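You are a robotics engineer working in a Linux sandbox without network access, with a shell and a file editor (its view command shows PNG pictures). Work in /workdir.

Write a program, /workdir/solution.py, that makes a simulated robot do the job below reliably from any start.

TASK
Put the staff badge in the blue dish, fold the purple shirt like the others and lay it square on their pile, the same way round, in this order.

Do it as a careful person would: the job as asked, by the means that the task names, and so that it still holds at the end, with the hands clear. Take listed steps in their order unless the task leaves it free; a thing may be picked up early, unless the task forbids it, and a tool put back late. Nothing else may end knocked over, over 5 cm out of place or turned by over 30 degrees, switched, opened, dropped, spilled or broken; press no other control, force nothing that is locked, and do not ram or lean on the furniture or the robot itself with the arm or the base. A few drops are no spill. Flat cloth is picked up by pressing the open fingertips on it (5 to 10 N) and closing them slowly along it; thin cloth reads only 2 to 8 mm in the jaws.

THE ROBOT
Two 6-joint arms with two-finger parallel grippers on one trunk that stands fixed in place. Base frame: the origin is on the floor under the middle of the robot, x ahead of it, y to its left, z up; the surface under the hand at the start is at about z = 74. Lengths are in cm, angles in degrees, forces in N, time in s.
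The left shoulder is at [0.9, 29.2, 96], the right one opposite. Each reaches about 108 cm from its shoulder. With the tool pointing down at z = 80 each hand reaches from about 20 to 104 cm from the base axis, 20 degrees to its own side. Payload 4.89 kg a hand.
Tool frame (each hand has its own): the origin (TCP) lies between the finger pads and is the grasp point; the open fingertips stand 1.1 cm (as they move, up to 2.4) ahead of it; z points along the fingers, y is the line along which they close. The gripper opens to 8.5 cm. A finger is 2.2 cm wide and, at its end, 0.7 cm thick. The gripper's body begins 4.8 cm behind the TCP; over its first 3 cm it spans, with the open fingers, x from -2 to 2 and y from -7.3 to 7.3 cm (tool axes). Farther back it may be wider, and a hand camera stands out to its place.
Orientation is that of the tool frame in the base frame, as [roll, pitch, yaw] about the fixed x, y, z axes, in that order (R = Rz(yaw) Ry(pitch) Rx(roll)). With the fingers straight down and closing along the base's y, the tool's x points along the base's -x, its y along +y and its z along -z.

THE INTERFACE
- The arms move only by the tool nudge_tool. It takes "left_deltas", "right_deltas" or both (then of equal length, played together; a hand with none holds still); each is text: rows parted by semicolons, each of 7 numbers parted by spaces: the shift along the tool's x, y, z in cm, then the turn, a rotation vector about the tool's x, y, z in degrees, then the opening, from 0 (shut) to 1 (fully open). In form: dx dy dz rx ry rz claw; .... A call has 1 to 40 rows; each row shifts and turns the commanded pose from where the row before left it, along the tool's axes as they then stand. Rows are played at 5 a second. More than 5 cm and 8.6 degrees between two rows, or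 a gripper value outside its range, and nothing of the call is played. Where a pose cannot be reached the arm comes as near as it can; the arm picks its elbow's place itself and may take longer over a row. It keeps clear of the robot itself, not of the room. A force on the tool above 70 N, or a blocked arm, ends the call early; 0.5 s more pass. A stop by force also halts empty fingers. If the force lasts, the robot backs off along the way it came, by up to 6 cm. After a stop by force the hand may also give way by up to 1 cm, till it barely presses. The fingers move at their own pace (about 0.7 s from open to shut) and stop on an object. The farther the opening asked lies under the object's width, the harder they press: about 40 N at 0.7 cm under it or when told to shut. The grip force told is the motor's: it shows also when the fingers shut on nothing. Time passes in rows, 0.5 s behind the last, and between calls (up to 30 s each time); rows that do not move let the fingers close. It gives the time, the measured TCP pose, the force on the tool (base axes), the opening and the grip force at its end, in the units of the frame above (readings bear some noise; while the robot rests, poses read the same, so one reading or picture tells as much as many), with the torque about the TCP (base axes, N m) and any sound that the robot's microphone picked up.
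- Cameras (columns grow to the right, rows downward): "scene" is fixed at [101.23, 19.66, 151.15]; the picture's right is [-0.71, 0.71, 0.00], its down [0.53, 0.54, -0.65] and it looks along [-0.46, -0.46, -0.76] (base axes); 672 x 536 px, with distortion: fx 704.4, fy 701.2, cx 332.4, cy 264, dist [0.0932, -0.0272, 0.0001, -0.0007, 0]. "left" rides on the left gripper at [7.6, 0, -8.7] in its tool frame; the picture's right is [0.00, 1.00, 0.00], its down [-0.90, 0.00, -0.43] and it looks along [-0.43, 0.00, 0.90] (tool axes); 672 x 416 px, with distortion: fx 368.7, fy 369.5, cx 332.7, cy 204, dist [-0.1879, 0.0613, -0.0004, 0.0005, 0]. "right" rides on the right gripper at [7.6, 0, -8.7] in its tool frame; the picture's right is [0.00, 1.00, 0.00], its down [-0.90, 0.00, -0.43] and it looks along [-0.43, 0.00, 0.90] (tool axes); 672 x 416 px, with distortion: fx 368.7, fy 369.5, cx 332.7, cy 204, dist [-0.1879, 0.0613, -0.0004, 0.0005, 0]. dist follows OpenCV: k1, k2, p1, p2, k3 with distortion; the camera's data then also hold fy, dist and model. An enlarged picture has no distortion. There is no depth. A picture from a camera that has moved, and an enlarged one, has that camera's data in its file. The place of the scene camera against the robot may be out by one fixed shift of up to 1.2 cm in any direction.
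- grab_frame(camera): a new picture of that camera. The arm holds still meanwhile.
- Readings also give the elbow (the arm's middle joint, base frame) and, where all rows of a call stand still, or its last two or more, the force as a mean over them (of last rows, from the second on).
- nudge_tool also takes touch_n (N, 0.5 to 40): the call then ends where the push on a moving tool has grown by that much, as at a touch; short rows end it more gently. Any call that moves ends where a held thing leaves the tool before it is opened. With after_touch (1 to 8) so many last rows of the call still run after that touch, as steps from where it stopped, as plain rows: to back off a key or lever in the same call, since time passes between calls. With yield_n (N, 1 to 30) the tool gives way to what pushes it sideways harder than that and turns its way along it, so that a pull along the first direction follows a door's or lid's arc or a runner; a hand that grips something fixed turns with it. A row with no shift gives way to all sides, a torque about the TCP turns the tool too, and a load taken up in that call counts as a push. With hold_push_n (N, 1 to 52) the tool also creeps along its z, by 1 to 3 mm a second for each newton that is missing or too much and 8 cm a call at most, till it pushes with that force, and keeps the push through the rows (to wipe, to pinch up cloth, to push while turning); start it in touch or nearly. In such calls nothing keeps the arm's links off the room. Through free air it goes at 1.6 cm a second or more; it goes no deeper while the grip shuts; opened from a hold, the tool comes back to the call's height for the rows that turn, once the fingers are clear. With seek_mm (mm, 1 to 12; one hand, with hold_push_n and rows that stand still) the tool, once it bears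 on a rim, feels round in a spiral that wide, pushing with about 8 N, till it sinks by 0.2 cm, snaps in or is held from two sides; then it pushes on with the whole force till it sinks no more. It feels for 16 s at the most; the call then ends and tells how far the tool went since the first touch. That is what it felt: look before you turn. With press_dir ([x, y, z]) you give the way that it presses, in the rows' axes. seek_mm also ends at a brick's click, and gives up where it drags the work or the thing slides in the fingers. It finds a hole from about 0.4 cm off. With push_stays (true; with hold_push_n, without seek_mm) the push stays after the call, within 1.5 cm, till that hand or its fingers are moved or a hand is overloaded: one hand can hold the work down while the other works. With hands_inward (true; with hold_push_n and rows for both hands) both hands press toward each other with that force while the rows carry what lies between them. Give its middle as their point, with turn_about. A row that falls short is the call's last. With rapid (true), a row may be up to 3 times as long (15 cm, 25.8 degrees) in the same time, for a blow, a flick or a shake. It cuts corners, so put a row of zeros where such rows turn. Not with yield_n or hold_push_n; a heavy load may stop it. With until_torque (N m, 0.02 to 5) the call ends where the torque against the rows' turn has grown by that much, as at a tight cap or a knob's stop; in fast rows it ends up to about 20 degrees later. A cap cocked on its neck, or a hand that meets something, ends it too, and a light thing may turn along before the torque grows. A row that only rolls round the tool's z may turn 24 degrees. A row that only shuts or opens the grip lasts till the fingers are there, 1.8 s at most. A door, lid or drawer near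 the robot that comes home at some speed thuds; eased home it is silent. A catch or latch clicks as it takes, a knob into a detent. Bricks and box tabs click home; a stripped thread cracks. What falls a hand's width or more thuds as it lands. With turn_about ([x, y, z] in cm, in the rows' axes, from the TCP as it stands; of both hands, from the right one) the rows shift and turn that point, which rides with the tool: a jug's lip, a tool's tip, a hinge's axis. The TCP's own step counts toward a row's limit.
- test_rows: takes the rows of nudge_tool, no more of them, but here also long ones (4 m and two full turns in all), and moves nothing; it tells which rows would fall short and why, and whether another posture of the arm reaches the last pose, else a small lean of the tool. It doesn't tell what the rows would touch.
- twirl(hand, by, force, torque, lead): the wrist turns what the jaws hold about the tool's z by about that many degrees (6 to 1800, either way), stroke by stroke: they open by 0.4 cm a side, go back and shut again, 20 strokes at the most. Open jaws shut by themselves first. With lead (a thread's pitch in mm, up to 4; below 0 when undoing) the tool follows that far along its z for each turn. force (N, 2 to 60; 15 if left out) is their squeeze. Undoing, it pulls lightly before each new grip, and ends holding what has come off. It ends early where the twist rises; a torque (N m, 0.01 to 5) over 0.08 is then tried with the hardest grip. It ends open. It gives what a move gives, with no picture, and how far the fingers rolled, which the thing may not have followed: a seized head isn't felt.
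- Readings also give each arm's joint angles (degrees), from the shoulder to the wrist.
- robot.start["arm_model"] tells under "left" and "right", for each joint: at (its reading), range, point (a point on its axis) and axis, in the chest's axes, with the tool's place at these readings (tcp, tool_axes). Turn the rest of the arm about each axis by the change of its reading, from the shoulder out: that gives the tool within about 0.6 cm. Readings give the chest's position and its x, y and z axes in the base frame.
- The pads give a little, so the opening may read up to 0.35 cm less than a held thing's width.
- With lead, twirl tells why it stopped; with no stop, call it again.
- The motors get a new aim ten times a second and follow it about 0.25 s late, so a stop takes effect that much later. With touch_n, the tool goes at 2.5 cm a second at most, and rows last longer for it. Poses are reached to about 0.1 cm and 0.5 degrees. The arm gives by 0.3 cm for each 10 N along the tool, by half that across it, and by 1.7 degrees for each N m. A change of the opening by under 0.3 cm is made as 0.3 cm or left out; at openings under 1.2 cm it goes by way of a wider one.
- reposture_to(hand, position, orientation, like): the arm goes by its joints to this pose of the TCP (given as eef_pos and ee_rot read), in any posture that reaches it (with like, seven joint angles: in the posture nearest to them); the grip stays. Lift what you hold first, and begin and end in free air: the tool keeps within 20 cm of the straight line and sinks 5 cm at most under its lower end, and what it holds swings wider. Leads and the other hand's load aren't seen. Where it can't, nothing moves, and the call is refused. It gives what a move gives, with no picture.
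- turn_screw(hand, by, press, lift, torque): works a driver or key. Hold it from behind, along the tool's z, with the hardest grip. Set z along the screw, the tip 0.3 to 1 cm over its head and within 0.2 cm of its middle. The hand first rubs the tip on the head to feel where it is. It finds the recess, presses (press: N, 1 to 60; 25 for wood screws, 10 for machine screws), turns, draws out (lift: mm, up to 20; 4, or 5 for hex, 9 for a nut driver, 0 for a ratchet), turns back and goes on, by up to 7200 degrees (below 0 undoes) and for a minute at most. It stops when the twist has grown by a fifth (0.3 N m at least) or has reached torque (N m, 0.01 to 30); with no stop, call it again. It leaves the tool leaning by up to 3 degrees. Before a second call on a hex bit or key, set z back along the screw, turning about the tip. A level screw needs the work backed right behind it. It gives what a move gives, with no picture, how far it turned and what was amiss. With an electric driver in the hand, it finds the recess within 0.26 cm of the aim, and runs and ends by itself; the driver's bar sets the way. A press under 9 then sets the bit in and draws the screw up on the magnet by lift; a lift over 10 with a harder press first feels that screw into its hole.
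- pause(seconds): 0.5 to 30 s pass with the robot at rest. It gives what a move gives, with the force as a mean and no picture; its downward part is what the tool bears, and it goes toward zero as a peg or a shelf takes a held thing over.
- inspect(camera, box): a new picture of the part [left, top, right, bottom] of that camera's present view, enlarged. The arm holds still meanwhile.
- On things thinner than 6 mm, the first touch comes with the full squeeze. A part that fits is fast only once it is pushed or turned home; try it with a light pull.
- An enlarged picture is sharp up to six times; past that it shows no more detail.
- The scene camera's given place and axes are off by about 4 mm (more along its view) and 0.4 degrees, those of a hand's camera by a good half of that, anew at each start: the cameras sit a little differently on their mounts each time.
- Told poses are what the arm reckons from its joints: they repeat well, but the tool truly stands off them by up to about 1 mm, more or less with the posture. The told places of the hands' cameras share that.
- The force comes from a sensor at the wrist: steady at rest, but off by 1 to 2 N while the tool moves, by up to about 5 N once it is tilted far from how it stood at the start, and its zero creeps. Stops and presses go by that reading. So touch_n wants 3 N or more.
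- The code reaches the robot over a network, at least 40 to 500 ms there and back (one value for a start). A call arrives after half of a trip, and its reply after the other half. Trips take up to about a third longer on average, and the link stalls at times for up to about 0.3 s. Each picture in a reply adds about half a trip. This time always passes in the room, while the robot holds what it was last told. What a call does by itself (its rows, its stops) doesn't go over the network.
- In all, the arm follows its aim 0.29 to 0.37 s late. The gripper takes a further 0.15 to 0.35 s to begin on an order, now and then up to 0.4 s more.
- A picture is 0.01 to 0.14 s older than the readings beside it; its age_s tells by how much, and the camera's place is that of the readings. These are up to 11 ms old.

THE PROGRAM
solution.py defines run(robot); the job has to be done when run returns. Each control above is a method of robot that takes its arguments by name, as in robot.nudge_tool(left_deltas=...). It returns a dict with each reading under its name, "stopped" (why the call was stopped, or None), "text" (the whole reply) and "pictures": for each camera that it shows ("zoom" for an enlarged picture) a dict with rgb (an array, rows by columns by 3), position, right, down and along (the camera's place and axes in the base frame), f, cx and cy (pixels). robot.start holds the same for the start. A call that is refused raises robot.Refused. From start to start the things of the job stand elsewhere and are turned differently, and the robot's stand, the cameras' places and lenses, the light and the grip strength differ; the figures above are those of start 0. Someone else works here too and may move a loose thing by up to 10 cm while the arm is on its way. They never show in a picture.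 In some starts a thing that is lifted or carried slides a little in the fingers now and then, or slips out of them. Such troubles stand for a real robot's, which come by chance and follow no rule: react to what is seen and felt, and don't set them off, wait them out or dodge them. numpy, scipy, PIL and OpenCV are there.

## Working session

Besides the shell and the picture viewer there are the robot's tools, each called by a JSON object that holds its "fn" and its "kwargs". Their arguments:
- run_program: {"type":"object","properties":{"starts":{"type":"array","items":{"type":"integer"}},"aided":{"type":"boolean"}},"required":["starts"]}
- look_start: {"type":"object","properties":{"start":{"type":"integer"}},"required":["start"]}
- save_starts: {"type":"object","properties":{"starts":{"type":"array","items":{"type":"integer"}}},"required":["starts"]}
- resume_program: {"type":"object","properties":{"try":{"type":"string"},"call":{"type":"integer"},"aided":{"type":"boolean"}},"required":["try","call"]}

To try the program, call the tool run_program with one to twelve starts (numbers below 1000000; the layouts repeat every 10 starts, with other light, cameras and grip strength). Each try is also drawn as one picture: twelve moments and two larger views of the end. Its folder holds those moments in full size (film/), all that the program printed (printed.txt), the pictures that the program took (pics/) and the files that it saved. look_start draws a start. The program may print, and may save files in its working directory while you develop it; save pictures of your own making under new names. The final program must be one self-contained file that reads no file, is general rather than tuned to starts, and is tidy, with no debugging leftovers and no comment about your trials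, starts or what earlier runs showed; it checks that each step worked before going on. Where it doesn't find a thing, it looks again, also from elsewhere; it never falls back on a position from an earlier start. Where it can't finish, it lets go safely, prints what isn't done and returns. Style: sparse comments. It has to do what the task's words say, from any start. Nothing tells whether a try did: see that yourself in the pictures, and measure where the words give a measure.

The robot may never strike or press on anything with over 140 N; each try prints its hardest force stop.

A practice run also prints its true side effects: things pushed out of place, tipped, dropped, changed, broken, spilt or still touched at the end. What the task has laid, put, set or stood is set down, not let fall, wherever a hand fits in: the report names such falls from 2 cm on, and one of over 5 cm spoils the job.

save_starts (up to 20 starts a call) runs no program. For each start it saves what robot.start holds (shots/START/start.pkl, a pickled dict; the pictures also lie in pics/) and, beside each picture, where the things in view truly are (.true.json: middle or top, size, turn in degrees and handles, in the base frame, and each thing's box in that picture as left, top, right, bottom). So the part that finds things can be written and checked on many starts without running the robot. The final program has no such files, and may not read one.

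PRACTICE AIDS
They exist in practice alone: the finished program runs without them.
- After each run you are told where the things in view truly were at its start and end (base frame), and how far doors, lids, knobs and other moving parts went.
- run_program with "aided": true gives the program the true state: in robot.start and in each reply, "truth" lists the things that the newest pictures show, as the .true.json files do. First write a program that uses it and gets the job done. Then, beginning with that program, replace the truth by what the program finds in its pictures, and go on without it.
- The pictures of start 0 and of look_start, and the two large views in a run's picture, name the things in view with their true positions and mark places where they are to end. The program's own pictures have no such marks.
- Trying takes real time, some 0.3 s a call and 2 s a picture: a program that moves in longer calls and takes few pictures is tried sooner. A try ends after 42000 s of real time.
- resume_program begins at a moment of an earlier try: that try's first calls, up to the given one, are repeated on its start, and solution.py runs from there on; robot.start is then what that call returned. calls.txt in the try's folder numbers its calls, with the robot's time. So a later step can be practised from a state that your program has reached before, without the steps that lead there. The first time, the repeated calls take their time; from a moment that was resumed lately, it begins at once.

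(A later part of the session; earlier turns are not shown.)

{"fn": "run_program", "kwargs": {"starts": [0,1,5,10,11,15,20,21,25,30,31,35], "aided": true}}

```text
start 0: the program ran to its end; ended at 112 s after 69 calls; force stops 1, the hardest at 70 N; side effects: none; picture: runs/007_start0/film.png
truly, at the start (base frame, cm): staff badge middle [69.8, -3.2, 74.8], turned -46.0 degrees; dish top [75.6, -47.1, 74.4], turned -110.0 degrees; purple work shirt middle [84.8, -19.8, 77.7], its own corners (two of the hem, then the upper outer ends) [[75.0, -23.8, 74.2], [84.3, -16.5, 74.3], [75.7, -8.5, 74.1], [80.0, -25.5, 74.1]], the middle of its top edge [95.5, -9.6, 74.2], 14% lying open; blue dish middle [75.6, -47.1, 75.2], turned -110.0 degrees; folded purple shirt middle [79.7, 28.9, 76.9], turned -89.0 degrees; folded purple shirt middle [81.5, 28.2, 74.9], turned -91.0 degrees
truly, at the end (base frame, cm): staff badge middle [76.3, -46.8, 75.2], turned -110.0 degrees; dish top [75.6, -47.1, 74.4], turned -110.0 degrees; purple work shirt middle [83.3, -27.4, 75.9], its own corners (two of the hem, then the upper outer ends) [[69.2, -29.1, 74.2], [91.4, -39.7, 75.7], [64.4, 2.4, 75.2], [89.0, -29.7, 74.1]], the middle of its top edge [96.0, -16.0, 74.2], 30% lying open; folded purple shirt middle [83.4, 28.8, 76.9], turned -89.0 degrees; folded purple shirt middle [81.7, 28.2, 74.9], turned -91.0 degrees
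   WARN lift left spare -20.4 wall 77.7 [ 13.  32.   0.  78.  70. -65.] [ 23.  75.  30. 107.  85. -50.]
   WARN lift right spare -14.7 wall 9.9 [ -8.  11.   0.  69.  64. -89.] [ -4.  73.  59. 108.  70. -71.]
lift real=2328 t=93.6 | l [90.2  0.5 93.9] w=0.00 F=[1.2, 0.6, 0.7] | r [ 94.7 -26.5  95.1] w=0.00 F=[-0.4, 1.3, -0.5] ## left hand out of reach, approached as far as the arm can: row 1 (row 1: joint 3 at its end (1 is at the shoulder); short by 4.2 cm and 0.0 degrees) ## stops so far: 1, the hardest at 70 N
   truth {'centre': [83.3, -27.4, 75.9], 'corners': [[65.3, 2.4, 74.6], [62.6, 1.3, 74.9], [84.5, -49.0, 75.9], [101.6, -21.2, 76.3]], 'top_z': 81.8, 'own_corners': [[69.2, -29.1, 74.2], [91.4, -39.7, 75.7], [64.4, 2.4, 75.2], [89.0, -29.7, 74.1]], 'lies_open': 0.3, 'neck': [96.0, -16.0, 74.2]}
carry real=2349 t=98.7 | l [ 83.1  40.7 133.9] w=0.00 F=[2.4, 0.6, 1.0] | r [ 82.8  17.  134.2] w=0.00 F=[1.8, -2.0, 0.8] ## stops so far: 1, the hardest at 70 N
   truth {'centre': [83.3, -27.4, 75.9], 'corners': [[65.3, 2.4, 74.6], [62.6, 1.3, 74.9], [84.5, -49.0, 75.9], [101.6, -21.2, 76.3]], 'top_z': 81.8, 'own_corners': [[69.2, -29.1, 74.2], [91.4, -39.7, 75.7], [64.4, 2.4, 75.2], [89.0, -29.7, 74.1]], 'lies_open': 0.3, 'neck': [96.0, -16.0, 74.2]}
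lay real=2364 t=102.6 | l [ 60.9  40.7 106. ] w=0.00 F=[1.2, 0.2, 1.5] | r [ 61.1  17.  105.9] w=0.00 F=[1.8, -1.3, 0.1] ## stops so far: 1, the hardest at 70 N
   truth {'centre': [83.3, -27.4, 75.9], 'corners': [[65.3, 2.4, 74.6], [62.6, 1.3, 74.9], [84.5, -49.0, 75.9], [101.6, -21.2, 76.3]], 'top_z': 81.8, 'own_corners': [[69.2, -29.1, 74.2], [91.4, -39.7, 75.7], [64.4, 2.4, 75.2], [89.0, -29.7, 74.1]], 'lies_open': 0.3, 'neck': [96.0, -16.0, 74.2]}
lay real=2379 t=106.6 | l [92.  40.7 81. ] w=0.00 F=[1.1, 0.3, 0.9] | r [91.9 17.1 81. ] w=0.00 F=[1.2, -0.8, -0.1] ## stops so far: 1, the hardest at 70 N
open real=2387 t=108.2 | l [91.9 40.7 81. ] w=2.60 F=[1.0, 0.5, 0.7] | r [91.9 17.2 81. ] w=2.55 F=[1.4, -2.0, 2.1] ## stops so far: 1, the hardest at 70 N
away real=2400 t=111.8 | l [ 72.2  28.8 112.3] w=2.60 F=[-0.2, 0.8, 1.0] | r [ 57.    0.4 104.3] w=2.60 F=[0.7, 0.0, -0.3] ## stops so far: 1, the hardest at 70 N
   truth {'centre': [83.3, -27.4, 75.9], 'corners': [[65.3, 2.4, 74.6], [62.6, 1.3, 74.9], [84.5, -49.0, 75.9], [101.6, -21.2, 76.3]], 'top_z': 81.8, 'own_corners': [[69.2, -29.1, 74.2], [91.4, -39.7, 75.7], [64.4, 2.4, 75.2], [89.0, -29.7, 74.1]], 'lies_open': 0.3, 'neck': [96.0, -16.0, 74.2]}

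start 1: the program ran to its end; ended at 97 s after 56 calls; force stops 0; side effects: none; picture: runs/007_start1/film.png
truly, at the start (base frame, cm): staff badge middle [70.0, 4.0, 74.8], turned -5.0 degrees; dish top [75.1, -51.5, 74.4], turned -85.0 degrees; purple work shirt middle [84.8, -19.8, 77.7], its own corners (two of the hem, then the upper outer ends) [[75.0, -23.8, 74.2], [84.3, -16.5, 74.3], [75.7, -8.5, 74.1], [80.0, -25.5, 74.1]], the middle of its top edge [95.5, -9.6, 74.2], 14% lying open; blue dish middle [75.1, -51.5, 75.2], turned -85.0 degrees; folded purple shirt middle [79.7, 28.9, 76.9], turned -89.0 degrees; folded purple shirt middle [81.5, 28.2, 74.9], turned -91.0 degrees
truly, at the end (base frame, cm): staff badge middle [75.5, -50.7, 75.2], turned -85.0 degrees; dish top [75.1, -51.5, 74.4], turned -85.0 degrees; purple work shirt middle [81.7, 30.4, 79.9], its own corners (two of the hem, then the upper outer ends) [[87.0, 44.2, 76.7], [82.2, 14.5, 78.4], [78.9, 29.8, 80.0], [78.1, 36.2, 79.7]], the middle of its top edge [92.9, 29.4, 81.1], 22% lying open; folded purple shirt middle [81.7, 28.2, 74.9], turned -92.0 degrees; folded purple shirt middle [86.9, 26.8, 76.9], turned -96.0 degrees
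5.6], [59.2, -11.6, 75.4], [100.4, -30.4, 75.2], [106.6, 16.3, 75.0]], 'top_z': 84.3, 'own_corners': [[106.6, 16.3, 75.0], [98.7, -27.4, 74.2], [66.7, -1.5, 75.8], [68.7, 2.0, 81.7]], 'lies_open': 0.46, 'neck': [60.1, -5.1, 74.8]}
over real=2929 t=70.3 | l [63.6  4.6 79.6] w=4.51 F=[0.4, -0.7, 1.3] | r [ 63.6 -14.9  79.6] w=4.49 F=[0.1, 0.2, 0.3]
press real=2989 t=71.9 | l [63.8  4.6 77.2] w=4.60 F=[1.4, -0.3, 12.6] | r [ 63.6 -14.8  76.8] w=4.51 F=[-0.6, -0.9, 5.6]
shut real=3135 t=75.0 | l [63.6  4.7 77.2] w=0.35 F=[-1.1, 1.5, 14.3] | r [ 63.6 -14.8  77. ] w=0.35 F=[0.8, -0.2, 4.7]
lift real=3269 t=78.9 | l [ 75.1   4.4 139.4] w=0.33 F=[-0.1, 0.5, -1.8] | r [ 75.  -14.5 139.7] w=0.33 F=[0.2, -1.8, -0.5]
   truth {'centre': [78.3, -4.7, 111.6], 'corners': [[81.3, 7.3, 82.9], [76.6, 6.2, 86.3], [74.5, -14.6, 124.5], [83.1, -16.5, 90.9]], 'top_z': 139.4, 'own_corners': [[80.8, 7.4, 78.9], [83.2, -14.9, 74.5], [80.8, -4.1, 121.4], [82.9, 0.4, 120.0]], 'lies_open': 0.07, 'neck': [73.7, -5.0, 134.5]}
carry real=3367 t=82.2 | l [ 83.   38.7 134. ] w=0.33 F=[0.1, 0.7, -1.9] | r [ 83.   19.1 134.2] w=0.33 F=[-0.2, -2.4, -0.8]
   truth {'centre': [86.8, 30.2, 107.8], 'corners': [[86.7, 46.0, 77.3], [78.4, 18.5, 78.3], [84.7, 13.3, 78.1], [90.2, 44.5, 79.2]], 'top_z': 134.7, 'own_corners': [[87.4, 44.8, 77.5], [82.0, 14.3, 78.4], [90.2, 30.2, 117.8], [92.4, 35.8, 116.0]], 'lies_open': 0.11, 'neck': [83.5, 29.3, 130.1]}
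lay real=3464 t=86.1 | l [ 61.   38.8 106. ] w=0.33 F=[0.2, 0.2, -0.8] | r [ 61.1  19.  105.9] w=0.33 F=[0.1, -1.4, -0.1]
   truth {'centre': [71.4, 30.5, 86.0], 'corners': [[61.0, 39.7, 101.6], [62.4, 18.1, 104.2], [86.8, 15.0, 78.7], [91.2, 43.2, 77.1]], 'top_z': 105.4, 'own_corners': [[86.7, 44.3, 77.1], [81.9, 14.4, 78.4], [66.1, 30.5, 88.2], [70.3, 35.6, 86.5]], 'lies_open': 0.25, 'neck': [60.4, 29.5, 100.9]}
lay real=3628 t=90.0 | l [91.8 38.6 81.6] w=0.35 F=[-6.5, 0.7, 14.9] | r [91.8 19.  81.1] w=0.33 F=[-0.8, -1.7, 2.0]
open real=3779 t=92.9 | l [91.9 38.7 82. ] w=2.55 F=[0.7, 0.3, 1.5] | r [91.8 19.  81.1] w=2.55 F=[0.5, -1.0, 3.0]
away real=3835 t=96.5 | l [ 72.   28.8 110.9] w=2.55 F=[-0.3, -0.3, 0.6] | r [ 57.    0.8 104.4] w=2.53 F=[-0.1, -1.0, 0.6]
   truth {'centre': [81.7, 30.4, 79.9], 'corners': [[90.2, 45.4, 78.0], [70.0, 40.7, 81.2], [71.9, 13.7, 78.8], [96.5, 19.4, 79.9]], 'top_z': 83.9, 'own_corners': [[87.0, 44.2, 76.7], [82.2, 14.5, 78.4], [78.9, 29.8, 80.0], [78.1, 36.2, 79.7]], 'lies_open': 0.22, 'neck': [92.9, 29.4, 81.1]}

start 5: the program ran to its end; ended at 106 s after 56 calls; force stops 0; side effects: none; picture: runs/007_start5/film.png
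truly, at the start (base frame, cm): staff badge middle [69.8, -4.0, 74.8], turned -6.0 degrees; dish top [84.7, -45.4, 74.4], turned -66.0 degrees; purple work shirt middle [84.8, -19.8, 77.7], its own corners (two of the hem, then the upper outer ends) [[75.0, -23.8, 74.2], [84.3, -16.5, 74.3], [75.7, -8.5, 74.1], [80.0, -25.5, 74.1]], the middle of its top edge [95.5, -9.6, 74.2], 14% lying open; folded purple shirt middle [79.7, 28.9, 76.9], turned -89.0 degrees; folded purple shirt middle [81.5, 28.2, 74.9], turned -91.0 degrees; blue dish middle [84.7, -45.4, 75.2], turned -66.0 degrees
truly, at the end (base frame, cm): staff badge middle [84.3, -44.1, 76.2], turned -66.0 degrees; dish top [84.7, -45.4, 74.4], turned -66.0 degrees; purple work shirt middle [80.1, 17.8, 80.6], its own corners (two of the hem, then the upper outer ends) [[81.1, 13.8, 75.4], [90.0, 13.5, 74.6], [78.0, 12.5, 84.2], [78.1, 22.7, 78.0]], the middle of its top edge [83.3, 13.0, 82.9], 14% lying open; folded purple shirt middle [79.7, 28.9, 76.9], turned -89.0 degrees; folded purple shirt middle [81.5, 28.2, 74.9], turned -91.0 degrees
.7, 75.7], [65.7, -15.2, 74.6], [101.6, -30.5, 75.7], [105.8, 15.3, 75.8]], 'top_z': 80.8, 'own_corners': [[103.2, 14.8, 74.2], [102.6, -28.4, 74.5], [67.3, -1.4, 77.6], [68.8, -9.0, 78.3]], 'lies_open': 0.45, 'neck': [62.9, -2.8, 74.2]}
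over real=3113 t=77.1 | l [66.4  8.9 79.5] w=4.56 F=[-1.0, 0.3, 0.6] | r [ 66.3 -14.5  79.6] w=4.52 F=[-1.0, -0.3, 1.9]
press real=3185 t=79.1 | l [66.5  8.9 77. ] w=4.64 F=[-0.5, -0.2, 8.7] | r [ 66.6 -14.6  77.2] w=4.68 F=[1.3, 0.4, 12.8]
shut real=3289 t=81.3 | l [66.5  9.  77.2] w=0.00 F=[1.6, 0.0, 8.2] | r [ 66.6 -14.6  77.4] w=0.36 F=[0.1, -0.1, 17.5]
lift real=3429 t=85.4 | l [ 75.2   8.5 139.5] w=0.00 F=[-1.6, 0.8, 4.2] | r [ 75.6 -14.5 139.2] w=0.33 F=[-4.6, 0.5, -0.2]
   truth {'centre': [78.0, -12.3, 101.7], 'corners': [[76.5, 4.2, 74.2], [69.5, -17.0, 118.9], [82.9, -23.5, 75.1], [85.8, -5.6, 74.3]], 'top_z': 137.9, 'own_corners': [[76.2, 4.0, 75.3], [83.1, -22.2, 74.8], [72.8, -10.5, 119.5], [69.7, -7.3, 88.4]], 'lies_open': 0.11, 'neck': [72.7, -14.9, 126.1]}
carry real=3563 t=90.5 | l [ 83.   40.7 133.9] w=0.00 F=[-2.2, 1.7, 6.6] | r [ 83.  17. 134.] w=0.33 F=[-7.0, 1.8, 0.4]
   truth {'centre': [85.1, 18.1, 98.4], 'corners': [[85.0, 26.5, 83.0], [76.0, 11.7, 75.0], [86.6, 4.1, 76.6], [90.0, 24.8, 111.3]], 'top_z': 133.8, 'own_corners': [[81.1, 13.8, 75.4], [90.2, 13.5, 74.7], [79.7, 17.9, 116.8], [80.1, 22.3, 83.8]], 'lies_open': 0.08, 'neck': [81.7, 17.2, 121.9]}
lay real=3713 t=94.8 | l [ 61.   40.6 105.9] w=0.00 F=[-1.0, 0.0, 3.9] | r [ 60.9  17.2 106.1] w=0.33 F=[-4.6, 0.4, 0.9]
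   truth {'centre': [73.8, 18.8, 82.7], 'corners': [[64.4, 27.0, 79.9], [57.8, 12.6, 84.6], [86.9, 4.3, 75.4], [89.9, 23.0, 80.0]], 'top_z': 104.8, 'own_corners': [[81.1, 13.8, 75.4], [90.1, 13.5, 74.6], [57.8, 16.7, 86.8], [77.9, 22.6, 78.0]], 'lies_open': 0.17, 'neck': [59.5, 15.9, 92.8]}
lay real=3900 t=99.1 | l [91.9 40.7 81. ] w=0.00 F=[-0.5, -0.5, 2.6] | r [92.  17.2 81.4] w=0.33 F=[-7.3, -0.1, 7.8]
open real=4016 t=101.7 | l [91.9 40.8 81. ] w=2.60 F=[-0.4, -0.2, 2.7] | r [92.  17.1 81.8] w=2.48 F=[-2.4, 0.2, 5.8]
away real=4091 t=105.4 | l [ 72.3  28.8 112.2] w=2.60 F=[-0.9, 0.2, -0.5] | r [ 56.9   0.6 103.6] w=2.52 F=[-2.2, 0.1, 0.9]
   truth {'centre': [80.1, 17.8, 80.6], 'corners': [[79.2, 29.4, 78.1], [67.0, 13.7, 78.6], [85.8, 3.8, 75.7], [94.6, 17.7, 79.9]], 'top_z': 86.5, 'own_corners': [[81.1, 13.8, 75.4], [90.0, 13.5, 74.6], [78.0, 12.5, 84.2], [78.1, 22.7, 78.0]], 'lies_open': 0.14, 'neck': [83.3, 13.0, 82.9]}

start 10: the program ran to its end; ended at 101 s after 56 calls; force stops 0; side effects: none; picture: runs/007_start10/film.png
truly, at the start (base frame, cm): staff badge middle [69.8, -3.2, 74.8], turned -46.0 degrees; dish top [75.6, -47.1, 74.4], turned -110.0 degrees; purple work shirt middle [84.8, -19.8, 77.7], its own corners (two of the hem, then the upper outer ends) [[75.0, -23.8, 74.2], [84.3, -16.5, 74.3], [75.7, -8.5, 74.1], [80.0, -25.5, 74.1]], the middle of its top edge [95.5, -9.6, 74.2], 14% lying open; blue dish middle [75.6, -47.1, 75.2], turned -110.0 degrees
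truly, at the end (base frame, cm): staff badge middle [75.5, -46.2, 75.2], turned -109.0 degrees; dish top [75.6, -47.1, 74.4], turned -110.0 degrees; purple work shirt middle [79.0, 40.2, 80.3], its own corners (two of the hem, then the upper outer ends) [[76.5, 35.4, 79.2], [86.8, 43.0, 77.7], [81.4, 35.4, 78.3], [77.8, 28.6, 79.4]], the middle of its top edge [82.0, 41.1, 84.4], 15% lying open; folded purple shirt middle [79.7, 28.9, 76.9], turned -89.0 degrees; folded purple shirt middle [81.5, 28.2, 74.9], turned -91.0 degrees
43, 'neck': [63.8, -3.7, 74.2]}
over real=3150 t=75.8 | l [67.2  6.  79.6] w=4.52 F=[0.7, 2.1, 1.4] | r [ 67.3 -13.5  79.5] w=4.52 F=[0.9, -0.2, 1.0]
press real=3229 t=77.7 | l [67.5  6.  77.2] w=4.69 F=[2.3, 0.7, 12.1] | r [ 67.3 -13.4  76.9] w=4.56 F=[0.9, 0.2, 8.2]
shut real=3373 t=80.2 | l [67.5  6.2 77.4] w=0.75 F=[1.4, 3.4, 15.9] | r [ 67.3 -13.5  77.1] w=0.00 F=[3.2, -1.2, 8.8]
lift real=3435 t=81.8 | l [72.   6.  92.5] w=0.44 F=[0.6, 2.2, -1.0] | r [ 72.  -13.5  92.8] w=0.00 F=[1.1, -0.7, 0.1] STOP stopped in row 5 (right hand): the held thing left the tool; the commanded pose is now the measured one ## stopped in row 5 (right hand): the held thing left the tool; the commanded pose is now the measured one
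   truth {'centre': [79.3, -4.0, 78.9], 'corners': [[68.3, 5.4, 84.8], [66.1, -14.7, 76.0], [100.5, -28.2, 75.6], [104.8, 13.4, 75.9]], 'top_z': 92.2, 'own_corners': [[102.6, 15.5, 74.8], [100.3, -26.5, 75.6], [70.9, 0.3, 84.1], [65.9, -4.6, 78.1]], 'lies_open': 0.39, 'neck': [65.1, 0.5, 80.7]}
carry real=3598 t=86.7 | l [ 83.1  38.7 134. ] w=0.41 F=[-0.1, 1.7, -3.3] | r [ 82.9  19.1 134.1] w=0.00 F=[2.1, -1.6, 1.5]
   truth {'centre': [86.4, 38.3, 108.7], 'corners': [[85.9, 52.3, 86.7], [76.5, 36.3, 114.1], [84.4, 28.6, 126.8], [100.3, 38.5, 90.8]], 'top_z': 134.0, 'own_corners': [[86.9, 33.8, 92.4], [86.8, 43.0, 78.0], [85.4, 36.3, 84.0], [79.9, 32.0, 117.1]], 'lies_open': 0.09, 'neck': [81.2, 38.7, 120.3]}
lay real=3733 t=90.8 | l [ 60.9  38.6 106.1] w=0.37 F=[0.0, 1.0, -1.2] | r [ 61.   19.2 105.9] w=0.00 F=[1.2, -1.5, 0.9]
   truth {'centre': [67.9, 39.4, 86.2], 'corners': [[85.9, 48.9, 76.3], [55.9, 40.7, 84.1], [54.4, 31.5, 90.7], [84.6, 34.5, 78.1]], 'top_z': 105.3, 'own_corners': [[75.2, 34.7, 79.2], [86.8, 43.0, 77.8], [81.2, 35.4, 78.5], [56.2, 33.7, 88.2]], 'lies_open': 0.16, 'neck': [58.6, 39.3, 91.4]}
lay real=3903 t=94.9 | l [91.9 38.7 81.2] w=0.37 F=[-4.4, 0.9, 8.0] | r [92.  19.1 81.1] w=0.00 F=[1.6, -1.2, 0.6]
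open real=3990 t=97.1 | l [91.9 38.8 81.3] w=2.65 F=[0.0, 0.5, 2.8] | r [92.  19.2 81.1] w=2.58 F=[1.6, -1.3, 1.2]
away real=4046 t=100.8 | l [ 72.2  29.  111.8] w=2.55 F=[0.5, 0.0, 0.4] | r [ 57.1   0.4 104.4] w=2.58 F=[2.1, -1.0, 0.7]
   truth {'centre': [79.0, 40.2, 80.3], 'corners': [[70.2, 51.6, 79.2], [65.4, 42.2, 79.6], [83.0, 26.1, 78.2], [93.9, 38.8, 80.2]], 'top_z': 89.9, 'own_corners': [[76.5, 35.4, 79.2], [86.8, 43.0, 77.7], [81.4, 35.4, 78.3], [77.8, 28.6, 79.4]], 'lies_open': 0.15, 'neck': [82.0, 41.1, 84.4]}

start 11: the program crashed; ended at 3 s after 2 calls; force stops 0; side effects: none; picture: runs/007_start11/film.png
truly, at the start (base frame, cm): staff badge middle [70.0, 4.0, 74.8], turned -5.0 degrees; dish top [75.1, -51.5, 74.4], turned -85.0 degrees; purple work shirt middle [84.8, -19.8, 77.7], its own corners (two of the hem, then the upper outer ends) [[75.0, -23.8, 74.2], [84.3, -16.5, 74.3], [75.7, -8.5, 74.1], [80.0, -25.5, 74.1]], the middle of its top edge [95.5, -9.6, 74.2], 14% lying open; folded purple shirt middle [79.7, 28.9, 76.9], turned -89.0 degrees; folded purple shirt middle [81.5, 28.2, 74.9], turned -91.0 degrees
truly, at the end (base frame, cm): staff badge middle [70.0, 4.0, 74.8], turned -5.0 degrees; dish top [75.1, -51.5, 74.4], turned -85.0 degrees; purple work shirt middle [84.8, -19.8, 77.7], its own corners (two of the hem, then the upper outer ends) [[75.0, -23.8, 74.2], [84.3, -16.5, 74.3], [75.7, -8.5, 74.1], [80.0, -25.5, 74.1]], the middle of its top edge [95.5, -9.6, 74.2], 14% lying open; folded purple shirt middle [79.7, 28.9, 76.9], turned -89.0 degrees
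variant 4 /workdir/runs/007_start11
survey real=7 t=2.3 | l [ 52.  32. 112.] w=8.51 F=[-0.1, -0.9, 0.3] | r [ 65.5 -24.  113.2] w=8.51 F=[-0.4, 0.0, -0.3]
Traceback (most recent call last):
  File "solution.py", line 255, in run
    badge(g)
    ~~~~~^^^
  File "solution.py", line 200, in badge
    b, d = find(g, "staff badge"), find(g, "blue dish")
                                   ~~~~^^^^^^^^^^^^^^^^
  File "solution.py", line 185, in find
    return [t for t in g.seen if t["name"] == name][0]
           ~~~~~~~~~~~~~~~~~~~~~~~~~~~~~~~~~~~~~~~~^^^
IndexError: list index out of range

start 15: the program ran to its end; ended at 110 s after 56 calls; force stops 0; side effects: none; picture: runs/007_start15/film.png
truly, at the start (base frame, cm): staff badge middle [69.8, -4.0, 74.8], turned -6.0 degrees; dish top [84.7, -45.4, 74.4], turned -66.0 degrees; purple work shirt middle [84.8, -19.8, 77.7], its own corners (two of the hem, then the upper outer ends) [[75.0, -23.8, 74.2], [84.3, -16.5, 74.3], [75.7, -8.5, 74.1], [80.0, -25.5, 74.1]], the middle of its top edge [95.5, -9.6, 74.2], 14% lying open; folded purple shirt middle [79.7, 28.9, 76.9], turned -89.0 degrees; folded purple shirt middle [81.5, 28.2, 74.9], turned -91.0 degrees; blue dish middle [84.7, -45.4, 75.2], turned -66.0 degrees
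truly, at the end (base frame, cm): staff badge middle [84.1, -44.7, 75.2], turned -61.0 degrees; dish top [84.7, -45.3, 74.4], turned -66.0 degrees; purple work shirt middle [81.5, 27.8, 80.4], its own corners (two of the hem, then the upper outer ends) [[88.1, 21.1, 78.0], [89.5, 13.5, 75.1], [81.1, 29.0, 80.5], [76.5, 31.1, 78.6]], the middle of its top edge [90.8, 28.9, 81.2], 20% lying open; folded purple shirt middle [79.7, 28.9, 76.9], turned -89.0 degrees; folded purple shirt middle [81.5, 28.2, 74.9], turned -91.0 degrees
.4, 76.1], [64.5, -17.0, 75.1], [103.3, -31.3, 75.0], [105.0, 15.5, 76.5]], 'top_z': 80.7, 'own_corners': [[99.6, 13.9, 74.2], [99.6, -30.8, 74.2], [69.1, -1.2, 76.8], [69.2, -8.3, 79.4]], 'lies_open': 0.43, 'neck': [62.9, -5.6, 74.2]}
over real=3157 t=79.6 | l [66.3  4.2 79.6] w=4.51 F=[-0.2, -0.1, 0.6] | r [ 66.4 -15.3  79.6] w=4.51 F=[0.3, 0.6, -0.1]
press real=3237 t=82.1 | l [66.6  4.2 77.1] w=4.68 F=[0.3, 1.1, 11.7] | r [ 66.5 -15.4  77.1] w=4.64 F=[1.8, 1.2, 12.0]
shut real=3414 t=85.5 | l [66.6  4.2 77.3] w=0.36 F=[2.4, 2.0, 11.1] | r [ 66.5 -15.4  77.3] w=0.32 F=[2.5, -1.3, 12.1]
lift real=3542 t=89.5 | l [ 75.5   4.1 139.3] w=0.32 F=[-1.2, 0.4, -1.4] | r [ 75.5 -15.6 139.2] w=0.32 F=[0.6, 1.5, -1.7]
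   truth {'centre': [77.7, -5.9, 110.1], 'corners': [[83.5, 3.5, 78.9], [74.6, 5.8, 75.4], [75.3, -17.6, 136.0], [82.6, -17.2, 74.9]], 'top_z': 138.7, 'own_corners': [[82.8, 3.5, 74.9], [83.8, -10.9, 75.4], [78.3, -5.3, 123.5], [81.8, -2.3, 119.6]], 'lies_open': 0.08, 'neck': [74.7, -6.1, 135.4]}
carry real=3706 t=94.0 | l [ 82.9  38.7 133.9] w=0.32 F=[-1.0, 0.5, 0.9] | r [ 82.9  19.1 134.1] w=0.32 F=[1.4, 2.0, -1.0]
   truth {'centre': [85.0, 27.3, 106.5], 'corners': [[84.1, 40.9, 131.5], [73.6, 19.0, 79.2], [89.1, 11.9, 75.8], [93.0, 30.8, 89.7]], 'top_z': 134.7, 'own_corners': [[88.2, 21.1, 78.1], [88.8, 13.0, 75.3], [86.5, 28.3, 119.5], [89.3, 31.4, 114.6]], 'lies_open': 0.12, 'neck': [83.1, 28.8, 131.0]}
lay real=3858 t=98.4 | l [ 61.1  38.6 106. ] w=0.32 F=[-1.2, 0.0, -0.1] | r [ 60.9  19.  106.1] w=0.32 F=[0.5, 1.6, -0.5]
   truth {'centre': [71.1, 28.0, 85.7], 'corners': [[61.0, 40.5, 103.1], [60.7, 17.3, 102.6], [89.1, 12.4, 75.9], [90.9, 33.7, 80.8]], 'top_z': 105.3, 'own_corners': [[88.2, 21.1, 78.1], [89.2, 13.4, 75.3], [65.2, 28.4, 89.7], [68.4, 32.0, 85.8]], 'lies_open': 0.24, 'neck': [60.3, 28.6, 101.9]}
lay real=4015 t=102.8 | l [91.8 38.7 81.1] w=0.32 F=[-2.9, 0.2, 5.6] | r [92.  19.1 81.6] w=0.32 F=[-3.2, 1.3, 8.0]
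open real=4130 t=105.7 | l [91.8 38.7 81.3] w=2.52 F=[0.5, 0.3, 3.4] | r [92.  19.  81.8] w=2.52 F=[2.0, 2.0, 2.8]
away real=4196 t=109.5 | l [ 72.1  29.  111.8] w=2.52 F=[0.9, 0.6, 0.7] | r [ 57.    0.7 103.6] w=2.52 F=[0.8, 1.5, -0.6]
   truth {'centre': [81.5, 27.8, 80.4], 'corners': [[71.7, 42.1, 80.0], [70.1, 19.3, 80.7], [91.7, 13.8, 76.8], [94.0, 39.6, 79.6]], 'top_z': 84.7, 'own_corners': [[88.1, 21.1, 78.0], [89.5, 13.5, 75.1], [81.1, 29.0, 80.5], [76.5, 31.1, 78.6]], 'lies_open': 0.2, 'neck': [90.8, 28.9, 81.2]}

start 20: the program crashed; ended at 4 s after 2 calls; force stops 0; side effects: none; picture: runs/007_start20/film.png
truly, at the start (base frame, cm): staff badge middle [69.8, -3.2, 74.8], turned -46.0 degrees; dish top [75.6, -47.1, 74.4], turned -110.0 degrees; purple work shirt middle [84.8, -19.8, 77.7], its own corners (two of the hem, then the upper outer ends) [[75.0, -23.8, 74.2], [84.3, -16.5, 74.3], [75.7, -8.5, 74.1], [80.0, -25.5, 74.1]], the middle of its top edge [95.5, -9.6, 74.2], 14% lying open
truly, at the end (base frame, cm): staff badge middle [69.8, -3.2, 74.8], turned -46.0 degrees; dish top [75.6, -47.1, 74.4], turned -110.0 degrees; purple work shirt middle [84.8, -19.8, 77.7], its own corners (two of the hem, then the upper outer ends) [[75.0, -23.8, 74.2], [84.3, -16.5, 74.3], [75.7, -8.5, 74.1], [80.0, -25.5, 74.1]], the middle of its top edge [95.5, -9.6, 74.2], 14% lying open; folded purple shirt middle [79.7, 28.9, 76.9], turned -89.0 degrees
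variant 6 /workdir/runs/007_start20
survey real=11 t=3.2 | l [ 52.  32. 112.] w=8.52 F=[-0.1, 0.0, -0.2] | r [ 65.4 -24.  113.2] w=8.52 F=[-0.1, -0.1, -0.3]
Traceback (most recent call last):
  File "solution.py", line 255, in run
    badge(g)
    ~~~~~^^^
  File "solution.py", line 200, in badge
    b, d = find(g, "staff badge"), find(g, "blue dish")
                                   ~~~~^^^^^^^^^^^^^^^^
  File "solution.py", line 185, in find
    return [t for t in g.seen if t["name"] == name][0]
           ~~~~~~~~~~~~~~~~~~~~~~~~~~~~~~~~~~~~~~~~^^^
IndexError: list index out of range

start 21: the program ran to its end; ended at 99 s after 56 calls; force stops 0; side effects: none; picture: runs/007_start21/film.png
truly, at the start (base frame, cm): staff badge middle [70.0, 4.0, 74.8], turned -5.0 degrees; dish top [75.1, -51.5, 74.4], turned -85.0 degrees; purple work shirt middle [84.8, -19.8, 77.7], its own corners (two of the hem, then the upper outer ends) [[75.0, -23.8, 74.2], [84.3, -16.5, 74.3], [75.7, -8.5, 74.1], [80.0, -25.5, 74.1]], the middle of its top edge [95.5, -9.6, 74.2], 14% lying open; blue dish middle [75.1, -51.5, 75.2], turned -85.0 degrees; folded purple shirt middle [79.7, 28.9, 76.9], turned -89.0 degrees; folded purple shirt middle [81.5, 28.2, 74.9], turned -91.0 degrees
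truly, at the end (base frame, cm): purple work shirt middle [84.3, 27.9, 79.5], its own corners (two of the hem, then the upper outer ends) [[73.9, 43.0, 77.9], [68.4, 12.0, 75.3], [90.3, 31.9, 78.2], [93.6, 28.7, 78.0]], the middle of its top edge [90.0, 28.7, 83.2], 27% lying open; folded purple shirt middle [88.4, 27.6, 76.9], turned -94.0 degrees; folded purple shirt middle [85.0, 27.7, 74.9], turned -93.0 degrees
6.1], [64.6, -19.0, 76.0], [95.2, -31.3, 75.5], [101.9, 13.6, 75.6]], 'top_z': 82.1, 'own_corners': [[100.1, 14.4, 74.2], [92.5, -30.3, 74.1], [68.0, -2.8, 76.3], [69.4, -9.9, 81.7]], 'lies_open': 0.39, 'neck': [62.9, -4.7, 74.8]}
over real=3096 t=71.1 | l [66.4  5.1 79.6] w=4.56 F=[0.6, 0.2, -0.2] | r [ 66.3 -14.4  79.6] w=4.41 F=[1.1, 0.1, 0.1]
press real=3221 t=73.7 | l [66.5  5.  77. ] w=4.53 F=[1.5, 0.4, 9.6] | r [ 66.6 -14.4  77.2] w=4.59 F=[1.5, 1.3, 12.0]
shut real=3392 t=76.0 | l [66.6  5.1 77.2] w=0.72 F=[2.0, 1.8, 10.1] | r [ 66.7 -14.6  77.5] w=0.75 F=[1.7, -0.7, 13.8]
lift real=3566 t=80.3 | l [ 75.1   4.8 139.4] w=0.48 F=[1.0, 0.2, -2.0] | r [ 75.3 -14.2 139.2] w=0.51 F=[-0.7, 1.7, -3.7]
   truth {'centre': [78.7, -6.1, 126.6], 'corners': [[75.9, 6.3, 138.2], [73.7, -17.0, 135.5], [79.9, -22.0, 99.6], [87.5, 6.1, 100.7]], 'top_z': 140.3, 'own_corners': [[87.4, 4.9, 100.8], [83.1, -18.1, 99.8], [78.6, -1.6, 134.4], [84.4, -5.6, 135.8]], 'lies_open': 0.1, 'neck': [73.3, -5.5, 135.4]}
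carry real=3718 t=83.8 | l [ 83.   38.8 134.1] w=0.45 F=[1.7, 1.2, -1.0] | r [ 83.1  19.2 133.9] w=0.48 F=[-0.8, 3.0, -3.3]
   truth {'centre': [87.5, 28.5, 122.2], 'corners': [[84.0, 40.5, 133.5], [81.6, 16.9, 131.2], [91.5, 15.5, 95.1], [96.2, 42.1, 98.5]], 'top_z': 135.2, 'own_corners': [[96.4, 41.2, 97.2], [90.2, 15.0, 93.9], [88.3, 32.5, 130.2], [93.4, 28.3, 132.5]], 'lies_open': 0.09, 'neck': [82.7, 28.8, 130.6]}
lay real=3880 t=87.7 | l [ 61.   38.6 106. ] w=0.45 F=[0.9, -0.3, -1.2] | r [ 61.   19.1 106. ] w=0.48 F=[-0.8, 2.1, -3.2]
   truth {'centre': [64.1, 27.8, 93.9], 'corners': [[73.1, 43.5, 77.7], [61.6, 40.4, 103.6], [59.0, 12.4, 76.4], [67.3, 10.7, 75.3]], 'top_z': 106.5, 'own_corners': [[73.5, 42.7, 78.6], [67.5, 11.8, 76.0], [66.5, 33.1, 99.2], [70.8, 28.3, 101.0]], 'lies_open': 0.11, 'neck': [59.8, 28.6, 102.0]}
lay real=4037 t=91.6 | l [91.8 38.7 81.7] w=0.51 F=[-7.2, -0.6, 15.6] | r [91.7 19.1 81.6] w=0.48 F=[-6.9, 3.9, 6.9]
open real=4180 t=94.6 | l [92.  38.7 82.3] w=2.61 F=[1.2, -0.2, 3.5] | r [91.7 19.1 81.9] w=2.61 F=[-0.4, 2.6, 0.4]
away real=4235 t=98.3 | l [ 71.7  28.7 110.5] w=2.55 F=[0.1, -0.4, 0.5] | r [ 56.9   1.1 103.7] w=2.61 F=[0.3, 1.2, -1.9]
   truth {'centre': [84.3, 27.9, 79.5], 'corners': [[66.5, 40.4, 78.7], [63.4, 11.7, 76.8], [92.2, 14.3, 79.5], [95.8, 39.2, 80.8]], 'top_z': 85.2, 'own_corners': [[73.9, 43.0, 77.9], [68.4, 12.0, 75.3], [90.3, 31.9, 78.2], [93.6, 28.7, 78.0]], 'lies_open': 0.27, 'neck': [90.0, 28.7, 83.2]}

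start 25: the program ran to its end; ended at 84 s after 47 calls; force stops 0; side effects: none; picture: runs/007_start25/film.png
truly, at the start (base frame, cm): staff badge middle [69.8, -4.0, 74.8], turned -6.0 degrees; dish top [84.7, -45.4, 74.4], turned -66.0 degrees; purple work shirt middle [84.8, -19.8, 77.7], its own corners (two of the hem, then the upper outer ends) [[75.0, -23.8, 74.2], [84.3, -16.5, 74.3], [75.7, -8.5, 74.1], [80.0, -25.5, 74.1]], the middle of its top edge [95.5, -9.6, 74.2], 14% lying open; blue dish middle [84.7, -45.4, 75.2], turned -66.0 degrees; folded purple shirt middle [79.7, 28.9, 76.9], turned -89.0 degrees
truly, at the end (base frame, cm): staff badge middle [83.9, -44.0, 76.2], turned -66.0 degrees; dish top [84.7, -45.4, 74.4], turned -66.0 degrees; purple work shirt middle [71.5, -26.6, 73.9], its own corners (two of the hem, then the upper outer ends) [[66.1, -32.4, 76.2], [75.0, -29.4, 76.8], [64.1, -31.5, 75.3], [56.5, -12.8, 56.2]], the middle of its top edge [56.1, -38.2, 67.5], 20% lying open; folded purple shirt middle [79.7, 29.0, 76.9], turned -89.0 degrees; folded purple shirt middle [81.5, 28.3, 74.9], turned -91.0 degrees
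8.8, -32.3, 75.2], [110.4, -28.7, 77.0]], 'top_z': 80.8, 'own_corners': [[72.9, 14.3, 75.3], [72.6, -29.8, 74.2], [99.0, -25.8, 76.0], [98.1, 11.9, 78.5]], 'lies_open': 0.57, 'neck': [96.5, -7.0, 74.7]}
over real=1624 t=57.2 | l [74.9 12.4 79.6] w=4.08 F=[-1.1, -2.1, 9.9] | r [ 74.5 -28.   79.3] w=4.01 F=[-0.1, 0.2, 0.6]
press real=1879 t=59.8 | l [74.8 12.4 76.6] w=4.22 F=[-0.9, -3.9, 12.6] | r [ 74.6 -28.   76.6] w=4.01 F=[-0.8, 0.0, 7.1]
shut real=2176 t=62.2 | l [74.9 12.5 76.8] w=0.14 F=[0.0, -0.6, 11.7] | r [ 74.7 -27.9  76.8] w=0.68 F=[0.2, 1.9, 7.3]
lift real=2486 t=66.8 | l [ 70.2  12.  142.5] w=0.00 F=[0.3, -0.1, -1.0] | r [ 69.9 -28.2 142.6] w=0.65 F=[1.6, -0.1, -0.6]
   truth {'centre': [71.2, -27.3, 103.5], 'corners': [[67.5, -11.1, 74.3], [61.2, -17.0, 84.5], [68.1, -38.5, 94.7], [84.0, -35.0, 77.8]], 'top_z': 141.8, 'own_corners': [[64.1, -29.7, 97.0], [69.6, -28.7, 137.9], [72.9, -33.2, 94.9], [69.8, -12.4, 74.3]], 'lies_open': 0.11, 'neck': [75.7, -37.3, 81.0]}
lay real=2732 t=71.5 | l [ 62.   12.3 121.9] w=0.00 F=[-0.2, 0.0, -0.7] | r [ 62.  -28.3 122. ] w=0.65 F=[2.1, 0.1, -0.5]
   truth {'centre': [59.0, -26.6, 82.9], 'corners': [[59.3, -12.0, 52.0], [52.6, -18.9, 64.1], [56.4, -38.3, 59.5], [64.7, -31.6, 94.5]], 'top_z': 121.4, 'own_corners': [[52.8, -31.0, 77.0], [61.5, -28.8, 117.3], [58.4, -30.6, 73.7], [56.4, -14.2, 50.9]], 'lies_open': 0.08, 'neck': [56.2, -35.5, 60.4]}
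lay real=2936 t=76.2 | l [98.2 12.4 96.1] w=0.00 F=[-0.1, 0.5, -0.6] | r [ 98.1 -28.4  96. ] w=0.65 F=[1.8, 0.4, 0.8]
   truth {'centre': [73.6, -26.9, 75.5], 'corners': [[94.5, -22.4, 84.5], [53.0, -13.7, 57.6], [56.3, -40.9, 67.0], [99.1, -30.7, 92.3]], 'top_z': 96.1, 'own_corners': [[66.4, -32.4, 76.4], [97.1, -28.9, 91.6], [64.4, -31.5, 75.3], [55.8, -13.4, 56.4]], 'lies_open': 0.22, 'neck': [55.9, -38.2, 67.8]}
lay real=3055 t=79.3 | l [76.  12.3 79. ] w=0.00 F=[-0.2, -0.4, 0.1] | r [ 76.1 -28.3  79.1] w=0.65 F=[2.2, 0.8, 2.1]
open real=3121 t=81.0 | l [76.  12.3 79. ] w=2.99 F=[-0.5, -0.6, 0.2] | r [ 76.1 -28.2  79. ] w=2.99 F=[1.6, 1.1, 1.1]
away real=3174 t=83.5 | l [ 65.5   8.9 109.7] w=2.99 F=[-0.3, 0.0, -0.2] | r [ 65.6 -23.4 109.8] w=3.03 F=[0.8, 0.8, -0.4]
   truth {'centre': [71.5, -26.6, 73.9], 'corners': [[89.4, -19.6, 76.2], [53.7, -12.7, 57.3], [56.5, -41.0, 66.8], [90.4, -31.0, 76.0]], 'top_z': 81.3, 'own_corners': [[66.1, -32.4, 76.2], [75.0, -29.4, 76.8], [64.1, -31.5, 75.3], [56.5, -12.8, 56.2]], 'lies_open': 0.2, 'neck': [56.1, -38.2, 67.5]}

start 30: the program ran to its end; ended at 91 s after 47 calls; force stops 0; side effects: none; picture: runs/007_start30/film.png
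truly, at the start (base frame, cm): staff badge middle [69.8, -3.2, 74.8], turned -46.0 degrees; dish top [75.6, -47.1, 74.4], turned -110.0 degrees; purple work shirt middle [84.8, -19.8, 77.7], its own corners (two of the hem, then the upper outer ends) [[75.0, -23.8, 74.2], [84.3, -16.5, 74.3], [75.7, -8.5, 74.1], [80.0, -25.5, 74.1]], the middle of its top edge [95.5, -9.6, 74.2], 14% lying open; blue dish middle [75.6, -47.1, 75.2], turned -110.0 degrees; folded purple shirt middle [79.7, 28.9, 76.9], turned -89.0 degrees
truly, at the end (base frame, cm): staff badge middle [76.2, -45.5, 76.3], turned -110.0 degrees; dish top [75.6, -47.1, 74.4], turned -110.0 degrees; purple work shirt middle [80.2, -8.0, 75.1], its own corners (two of the hem, then the upper outer ends) [[81.2, 2.9, 75.2], [76.4, -15.7, 75.0], [69.2, -30.5, 74.8], [69.7, 10.1, 74.8]], the middle of its top edge [58.1, -6.0, 71.9], 50% lying open; folded purple shirt middle [79.7, 28.9, 76.9], turned -89.0 degrees; folded purple shirt middle [81.5, 28.2, 74.9], turned -91.0 degrees; blue dish middle [75.6, -47.1, 75.2], turned -110.0 degrees
, [69.3, 12.8, 74.2], [66.5, -31.8, 74.2], [107.9, -30.6, 76.5]], 'top_z': 80.7, 'own_corners': [[70.6, 13.0, 74.2], [67.6, -31.0, 74.2], [98.8, -26.1, 76.6], [98.3, 11.0, 78.1]], 'lies_open': 0.58, 'neck': [98.7, -7.0, 74.6]}
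over real=2353 t=62.5 | l [72.5 11.2 79.2] w=4.16 F=[0.2, -0.2, 0.0] | r [ 69.7 -29.1  79.4] w=4.03 F=[0.3, -0.3, 0.2]
press real=2482 t=65.3 | l [72.6 11.1 76.6] w=3.93 F=[-1.3, 0.8, 5.1] | r [ 69.6 -29.2  76.6] w=4.09 F=[-1.1, -0.1, 5.6]
shut real=2624 t=67.6 | l [72.7 11.2 76.7] w=0.26 F=[-0.6, 0.5, 5.7] | r [ 69.6 -29.2  76.7] w=0.49 F=[1.7, 0.9, 5.9]
lift real=2860 t=72.3 | l [ 69.9  12.2 142.8] w=0.23 F=[1.5, 0.9, -1.0] | r [ 70.2 -28.2 142.7] w=0.49 F=[-0.6, 2.4, -2.4]
   truth {'centre': [73.6, -7.4, 112.8], 'corners': [[77.2, 18.1, 93.4], [70.6, 19.4, 95.4], [73.3, -33.5, 93.2], [78.2, -33.9, 92.6]], 'top_z': 142.8, 'own_corners': [[69.9, 12.7, 132.7], [72.1, -28.0, 139.3], [77.2, -33.5, 91.8], [70.8, 15.6, 95.7]], 'lies_open': 0.14, 'neck': [74.2, -4.6, 82.3]}
lay real=3029 t=77.5 | l [ 62.   12.2 122. ] w=0.23 F=[1.5, 0.3, -1.1] | r [ 62.  -28.4 122. ] w=0.49 F=[-0.9, 2.3, -2.7]
   truth {'centre': [61.8, -7.4, 92.2], 'corners': [[59.8, 19.4, 74.4], [54.4, 19.2, 76.2], [56.3, -34.2, 71.7], [66.2, -31.7, 120.3]], 'top_z': 122.1, 'own_corners': [[61.9, 12.7, 112.0], [63.8, -28.1, 118.6], [59.0, -32.1, 71.2], [56.2, 15.8, 75.8]], 'lies_open': 0.13, 'neck': [59.1, -5.0, 62.0]}
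lay real=3171 t=82.5 | l [98.  12.3 95.9] w=0.23 F=[1.6, 0.6, -0.4] | r [ 98.1 -28.3  96.1] w=0.49 F=[-0.9, 2.6, -1.4]
   truth {'centre': [84.3, -8.1, 78.8], 'corners': [[100.7, 13.8, 92.1], [62.4, 12.7, 74.6], [66.8, -35.0, 74.4], [102.4, -31.7, 94.7]], 'top_z': 96.2, 'own_corners': [[97.7, 12.7, 85.9], [99.8, -28.1, 92.6], [69.2, -30.5, 74.8], [69.7, 10.1, 74.8]], 'lies_open': 0.57, 'neck': [58.1, -6.1, 71.9]}
lay real=3282 t=86.0 | l [76.1 -0.5 79. ] w=0.23 F=[1.4, 0.6, 0.5] | r [ 76.  -15.6  79. ] w=0.49 F=[0.1, 1.1, -0.3]
open real=3336 t=87.5 | l [76.  -0.5 79. ] w=2.90 F=[1.1, 0.5, 0.5] | r [ 76.  -15.6  79. ] w=2.97 F=[-0.1, 1.2, -0.6]
away real=3386 t=90.3 | l [ 65.5   9.  109.8] w=2.90 F=[1.0, -0.1, 0.5] | r [ 65.5 -23.2 109.7] w=2.97 F=[-0.1, 0.4, -0.1]
   truth {'centre': [80.2, -8.0, 75.1], 'corners': [[91.8, 13.3, 76.1], [62.4, 12.7, 74.6], [66.8, -35.0, 74.4], [91.8, -31.1, 76.0]], 'top_z': 79.3, 'own_corners': [[81.2, 2.9, 75.2], [76.4, -15.7, 75.0], [69.2, -30.5, 74.8], [69.7, 10.1, 74.8]], 'lies_open': 0.5, 'neck': [58.1, -6.0, 71.9]}

start 31: the program crashed; ended at 3 s after 2 calls; force stops 0; side effects: none; picture: runs/007_start31/film.png
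truly, at the start (base frame, cm): staff badge middle [70.0, 4.0, 74.8], turned -5.0 degrees; dish top [75.1, -51.5, 74.4], turned -85.0 degrees; purple work shirt middle [84.8, -19.8, 77.7], its own corners (two of the hem, then the upper outer ends) [[75.0, -23.8, 74.2], [84.3, -16.5, 74.3], [75.7, -8.5, 74.1], [80.0, -25.5, 74.1]], the middle of its top edge [95.5, -9.6, 74.2], 14% lying open; folded purple shirt middle [79.7, 28.9, 76.9], turned -89.0 degrees
truly, at the end (base frame, cm): staff badge middle [70.0, 4.0, 74.8], turned -5.0 degrees; dish top [75.1, -51.5, 74.4], turned -85.0 degrees; purple work shirt middle [84.8, -19.8, 77.7], its own corners (two of the hem, then the upper outer ends) [[75.0, -23.8, 74.2], [84.3, -16.5, 74.3], [75.7, -8.5, 74.1], [80.0, -25.5, 74.1]], the middle of its top edge [95.5, -9.6, 74.2], 14% lying open; folded purple shirt middle [79.7, 28.9, 76.9], turned -89.0 degrees
variant 10 /workdir/runs/007_start31
survey real=9 t=2.9 | l [ 52.   32.  111.9] w=8.50 F=[0.0, -0.2, -0.2] | r [ 65.4 -24.  113.1] w=8.50 F=[-1.0, -0.5, -0.2]
Traceback (most recent call last):
  File "solution.py", line 255, in run
    badge(g)
    ~~~~~^^^
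  File "solution.py", line 200, in badge
    b, d = find(g, "staff badge"), find(g, "blue dish")
                                   ~~~~^^^^^^^^^^^^^^^^
  File "solution.py", line 185, in find
    return [t for t in g.seen if t["name"] == name][0]
           ~~~~~~~~~~~~~~~~~~~~~~~~~~~~~~~~~~~~~~~~^^^
IndexError: list index out of range

start 35: the program crashed; ended at 3 s after 2 calls; force stops 0; side effects: none; picture: runs/007_start35/film.png
truly, at the start (base frame, cm): staff badge middle [69.8, -4.0, 74.8], turned -6.0 degrees; dish top [84.7, -45.4, 74.4], turned -66.0 degrees; purple work shirt middle [84.8, -19.8, 77.7], its own corners (two of the hem, then the upper outer ends) [[75.0, -23.8, 74.2], [84.3, -16.5, 74.3], [75.7, -8.5, 74.1], [80.0, -25.5, 74.1]], the middle of its top edge [95.5, -9.6, 74.2], 14% lying open
truly, at the end (base frame, cm): staff badge middle [69.8, -4.0, 74.8], turned -6.0 degrees; dish top [84.7, -45.4, 74.4], turned -66.0 degrees; purple work shirt middle [84.8, -19.8, 77.7], its own corners (two of the hem, then the upper outer ends) [[75.0, -23.8, 74.2], [84.3, -16.5, 74.3], [75.7, -8.5, 74.1], [80.0, -25.5, 74.1]], the middle of its top edge [95.5, -9.6, 74.2], 14% lying open; folded purple shirt middle [79.7, 28.9, 76.9], turned -89.0 degrees
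variant 11 /workdir/runs/007_start35
survey real=9 t=2.9 | l [ 52.  32. 112.] w=8.51 F=[0.2, -0.1, 0.0] | r [ 65.4 -24.1 113.3] w=8.51 F=[-0.2, 0.1, -0.2]
Traceback (most recent call last):
  File "solution.py", line 255, in run
    badge(g)
    ~~~~~^^^
  File "solution.py", line 200, in badge
    b, d = find(g, "staff badge"), find(g, "blue dish")
                                   ~~~~^^^^^^^^^^^^^^^^
  File "solution.py", line 185, in find
    return [t for t in g.seen if t["name"] == name][0]
           ~~~~~~~~~~~~~~~~~~~~~~~~~~~~~~~~~~~~~~~~^^^
IndexError: list index out of range
```

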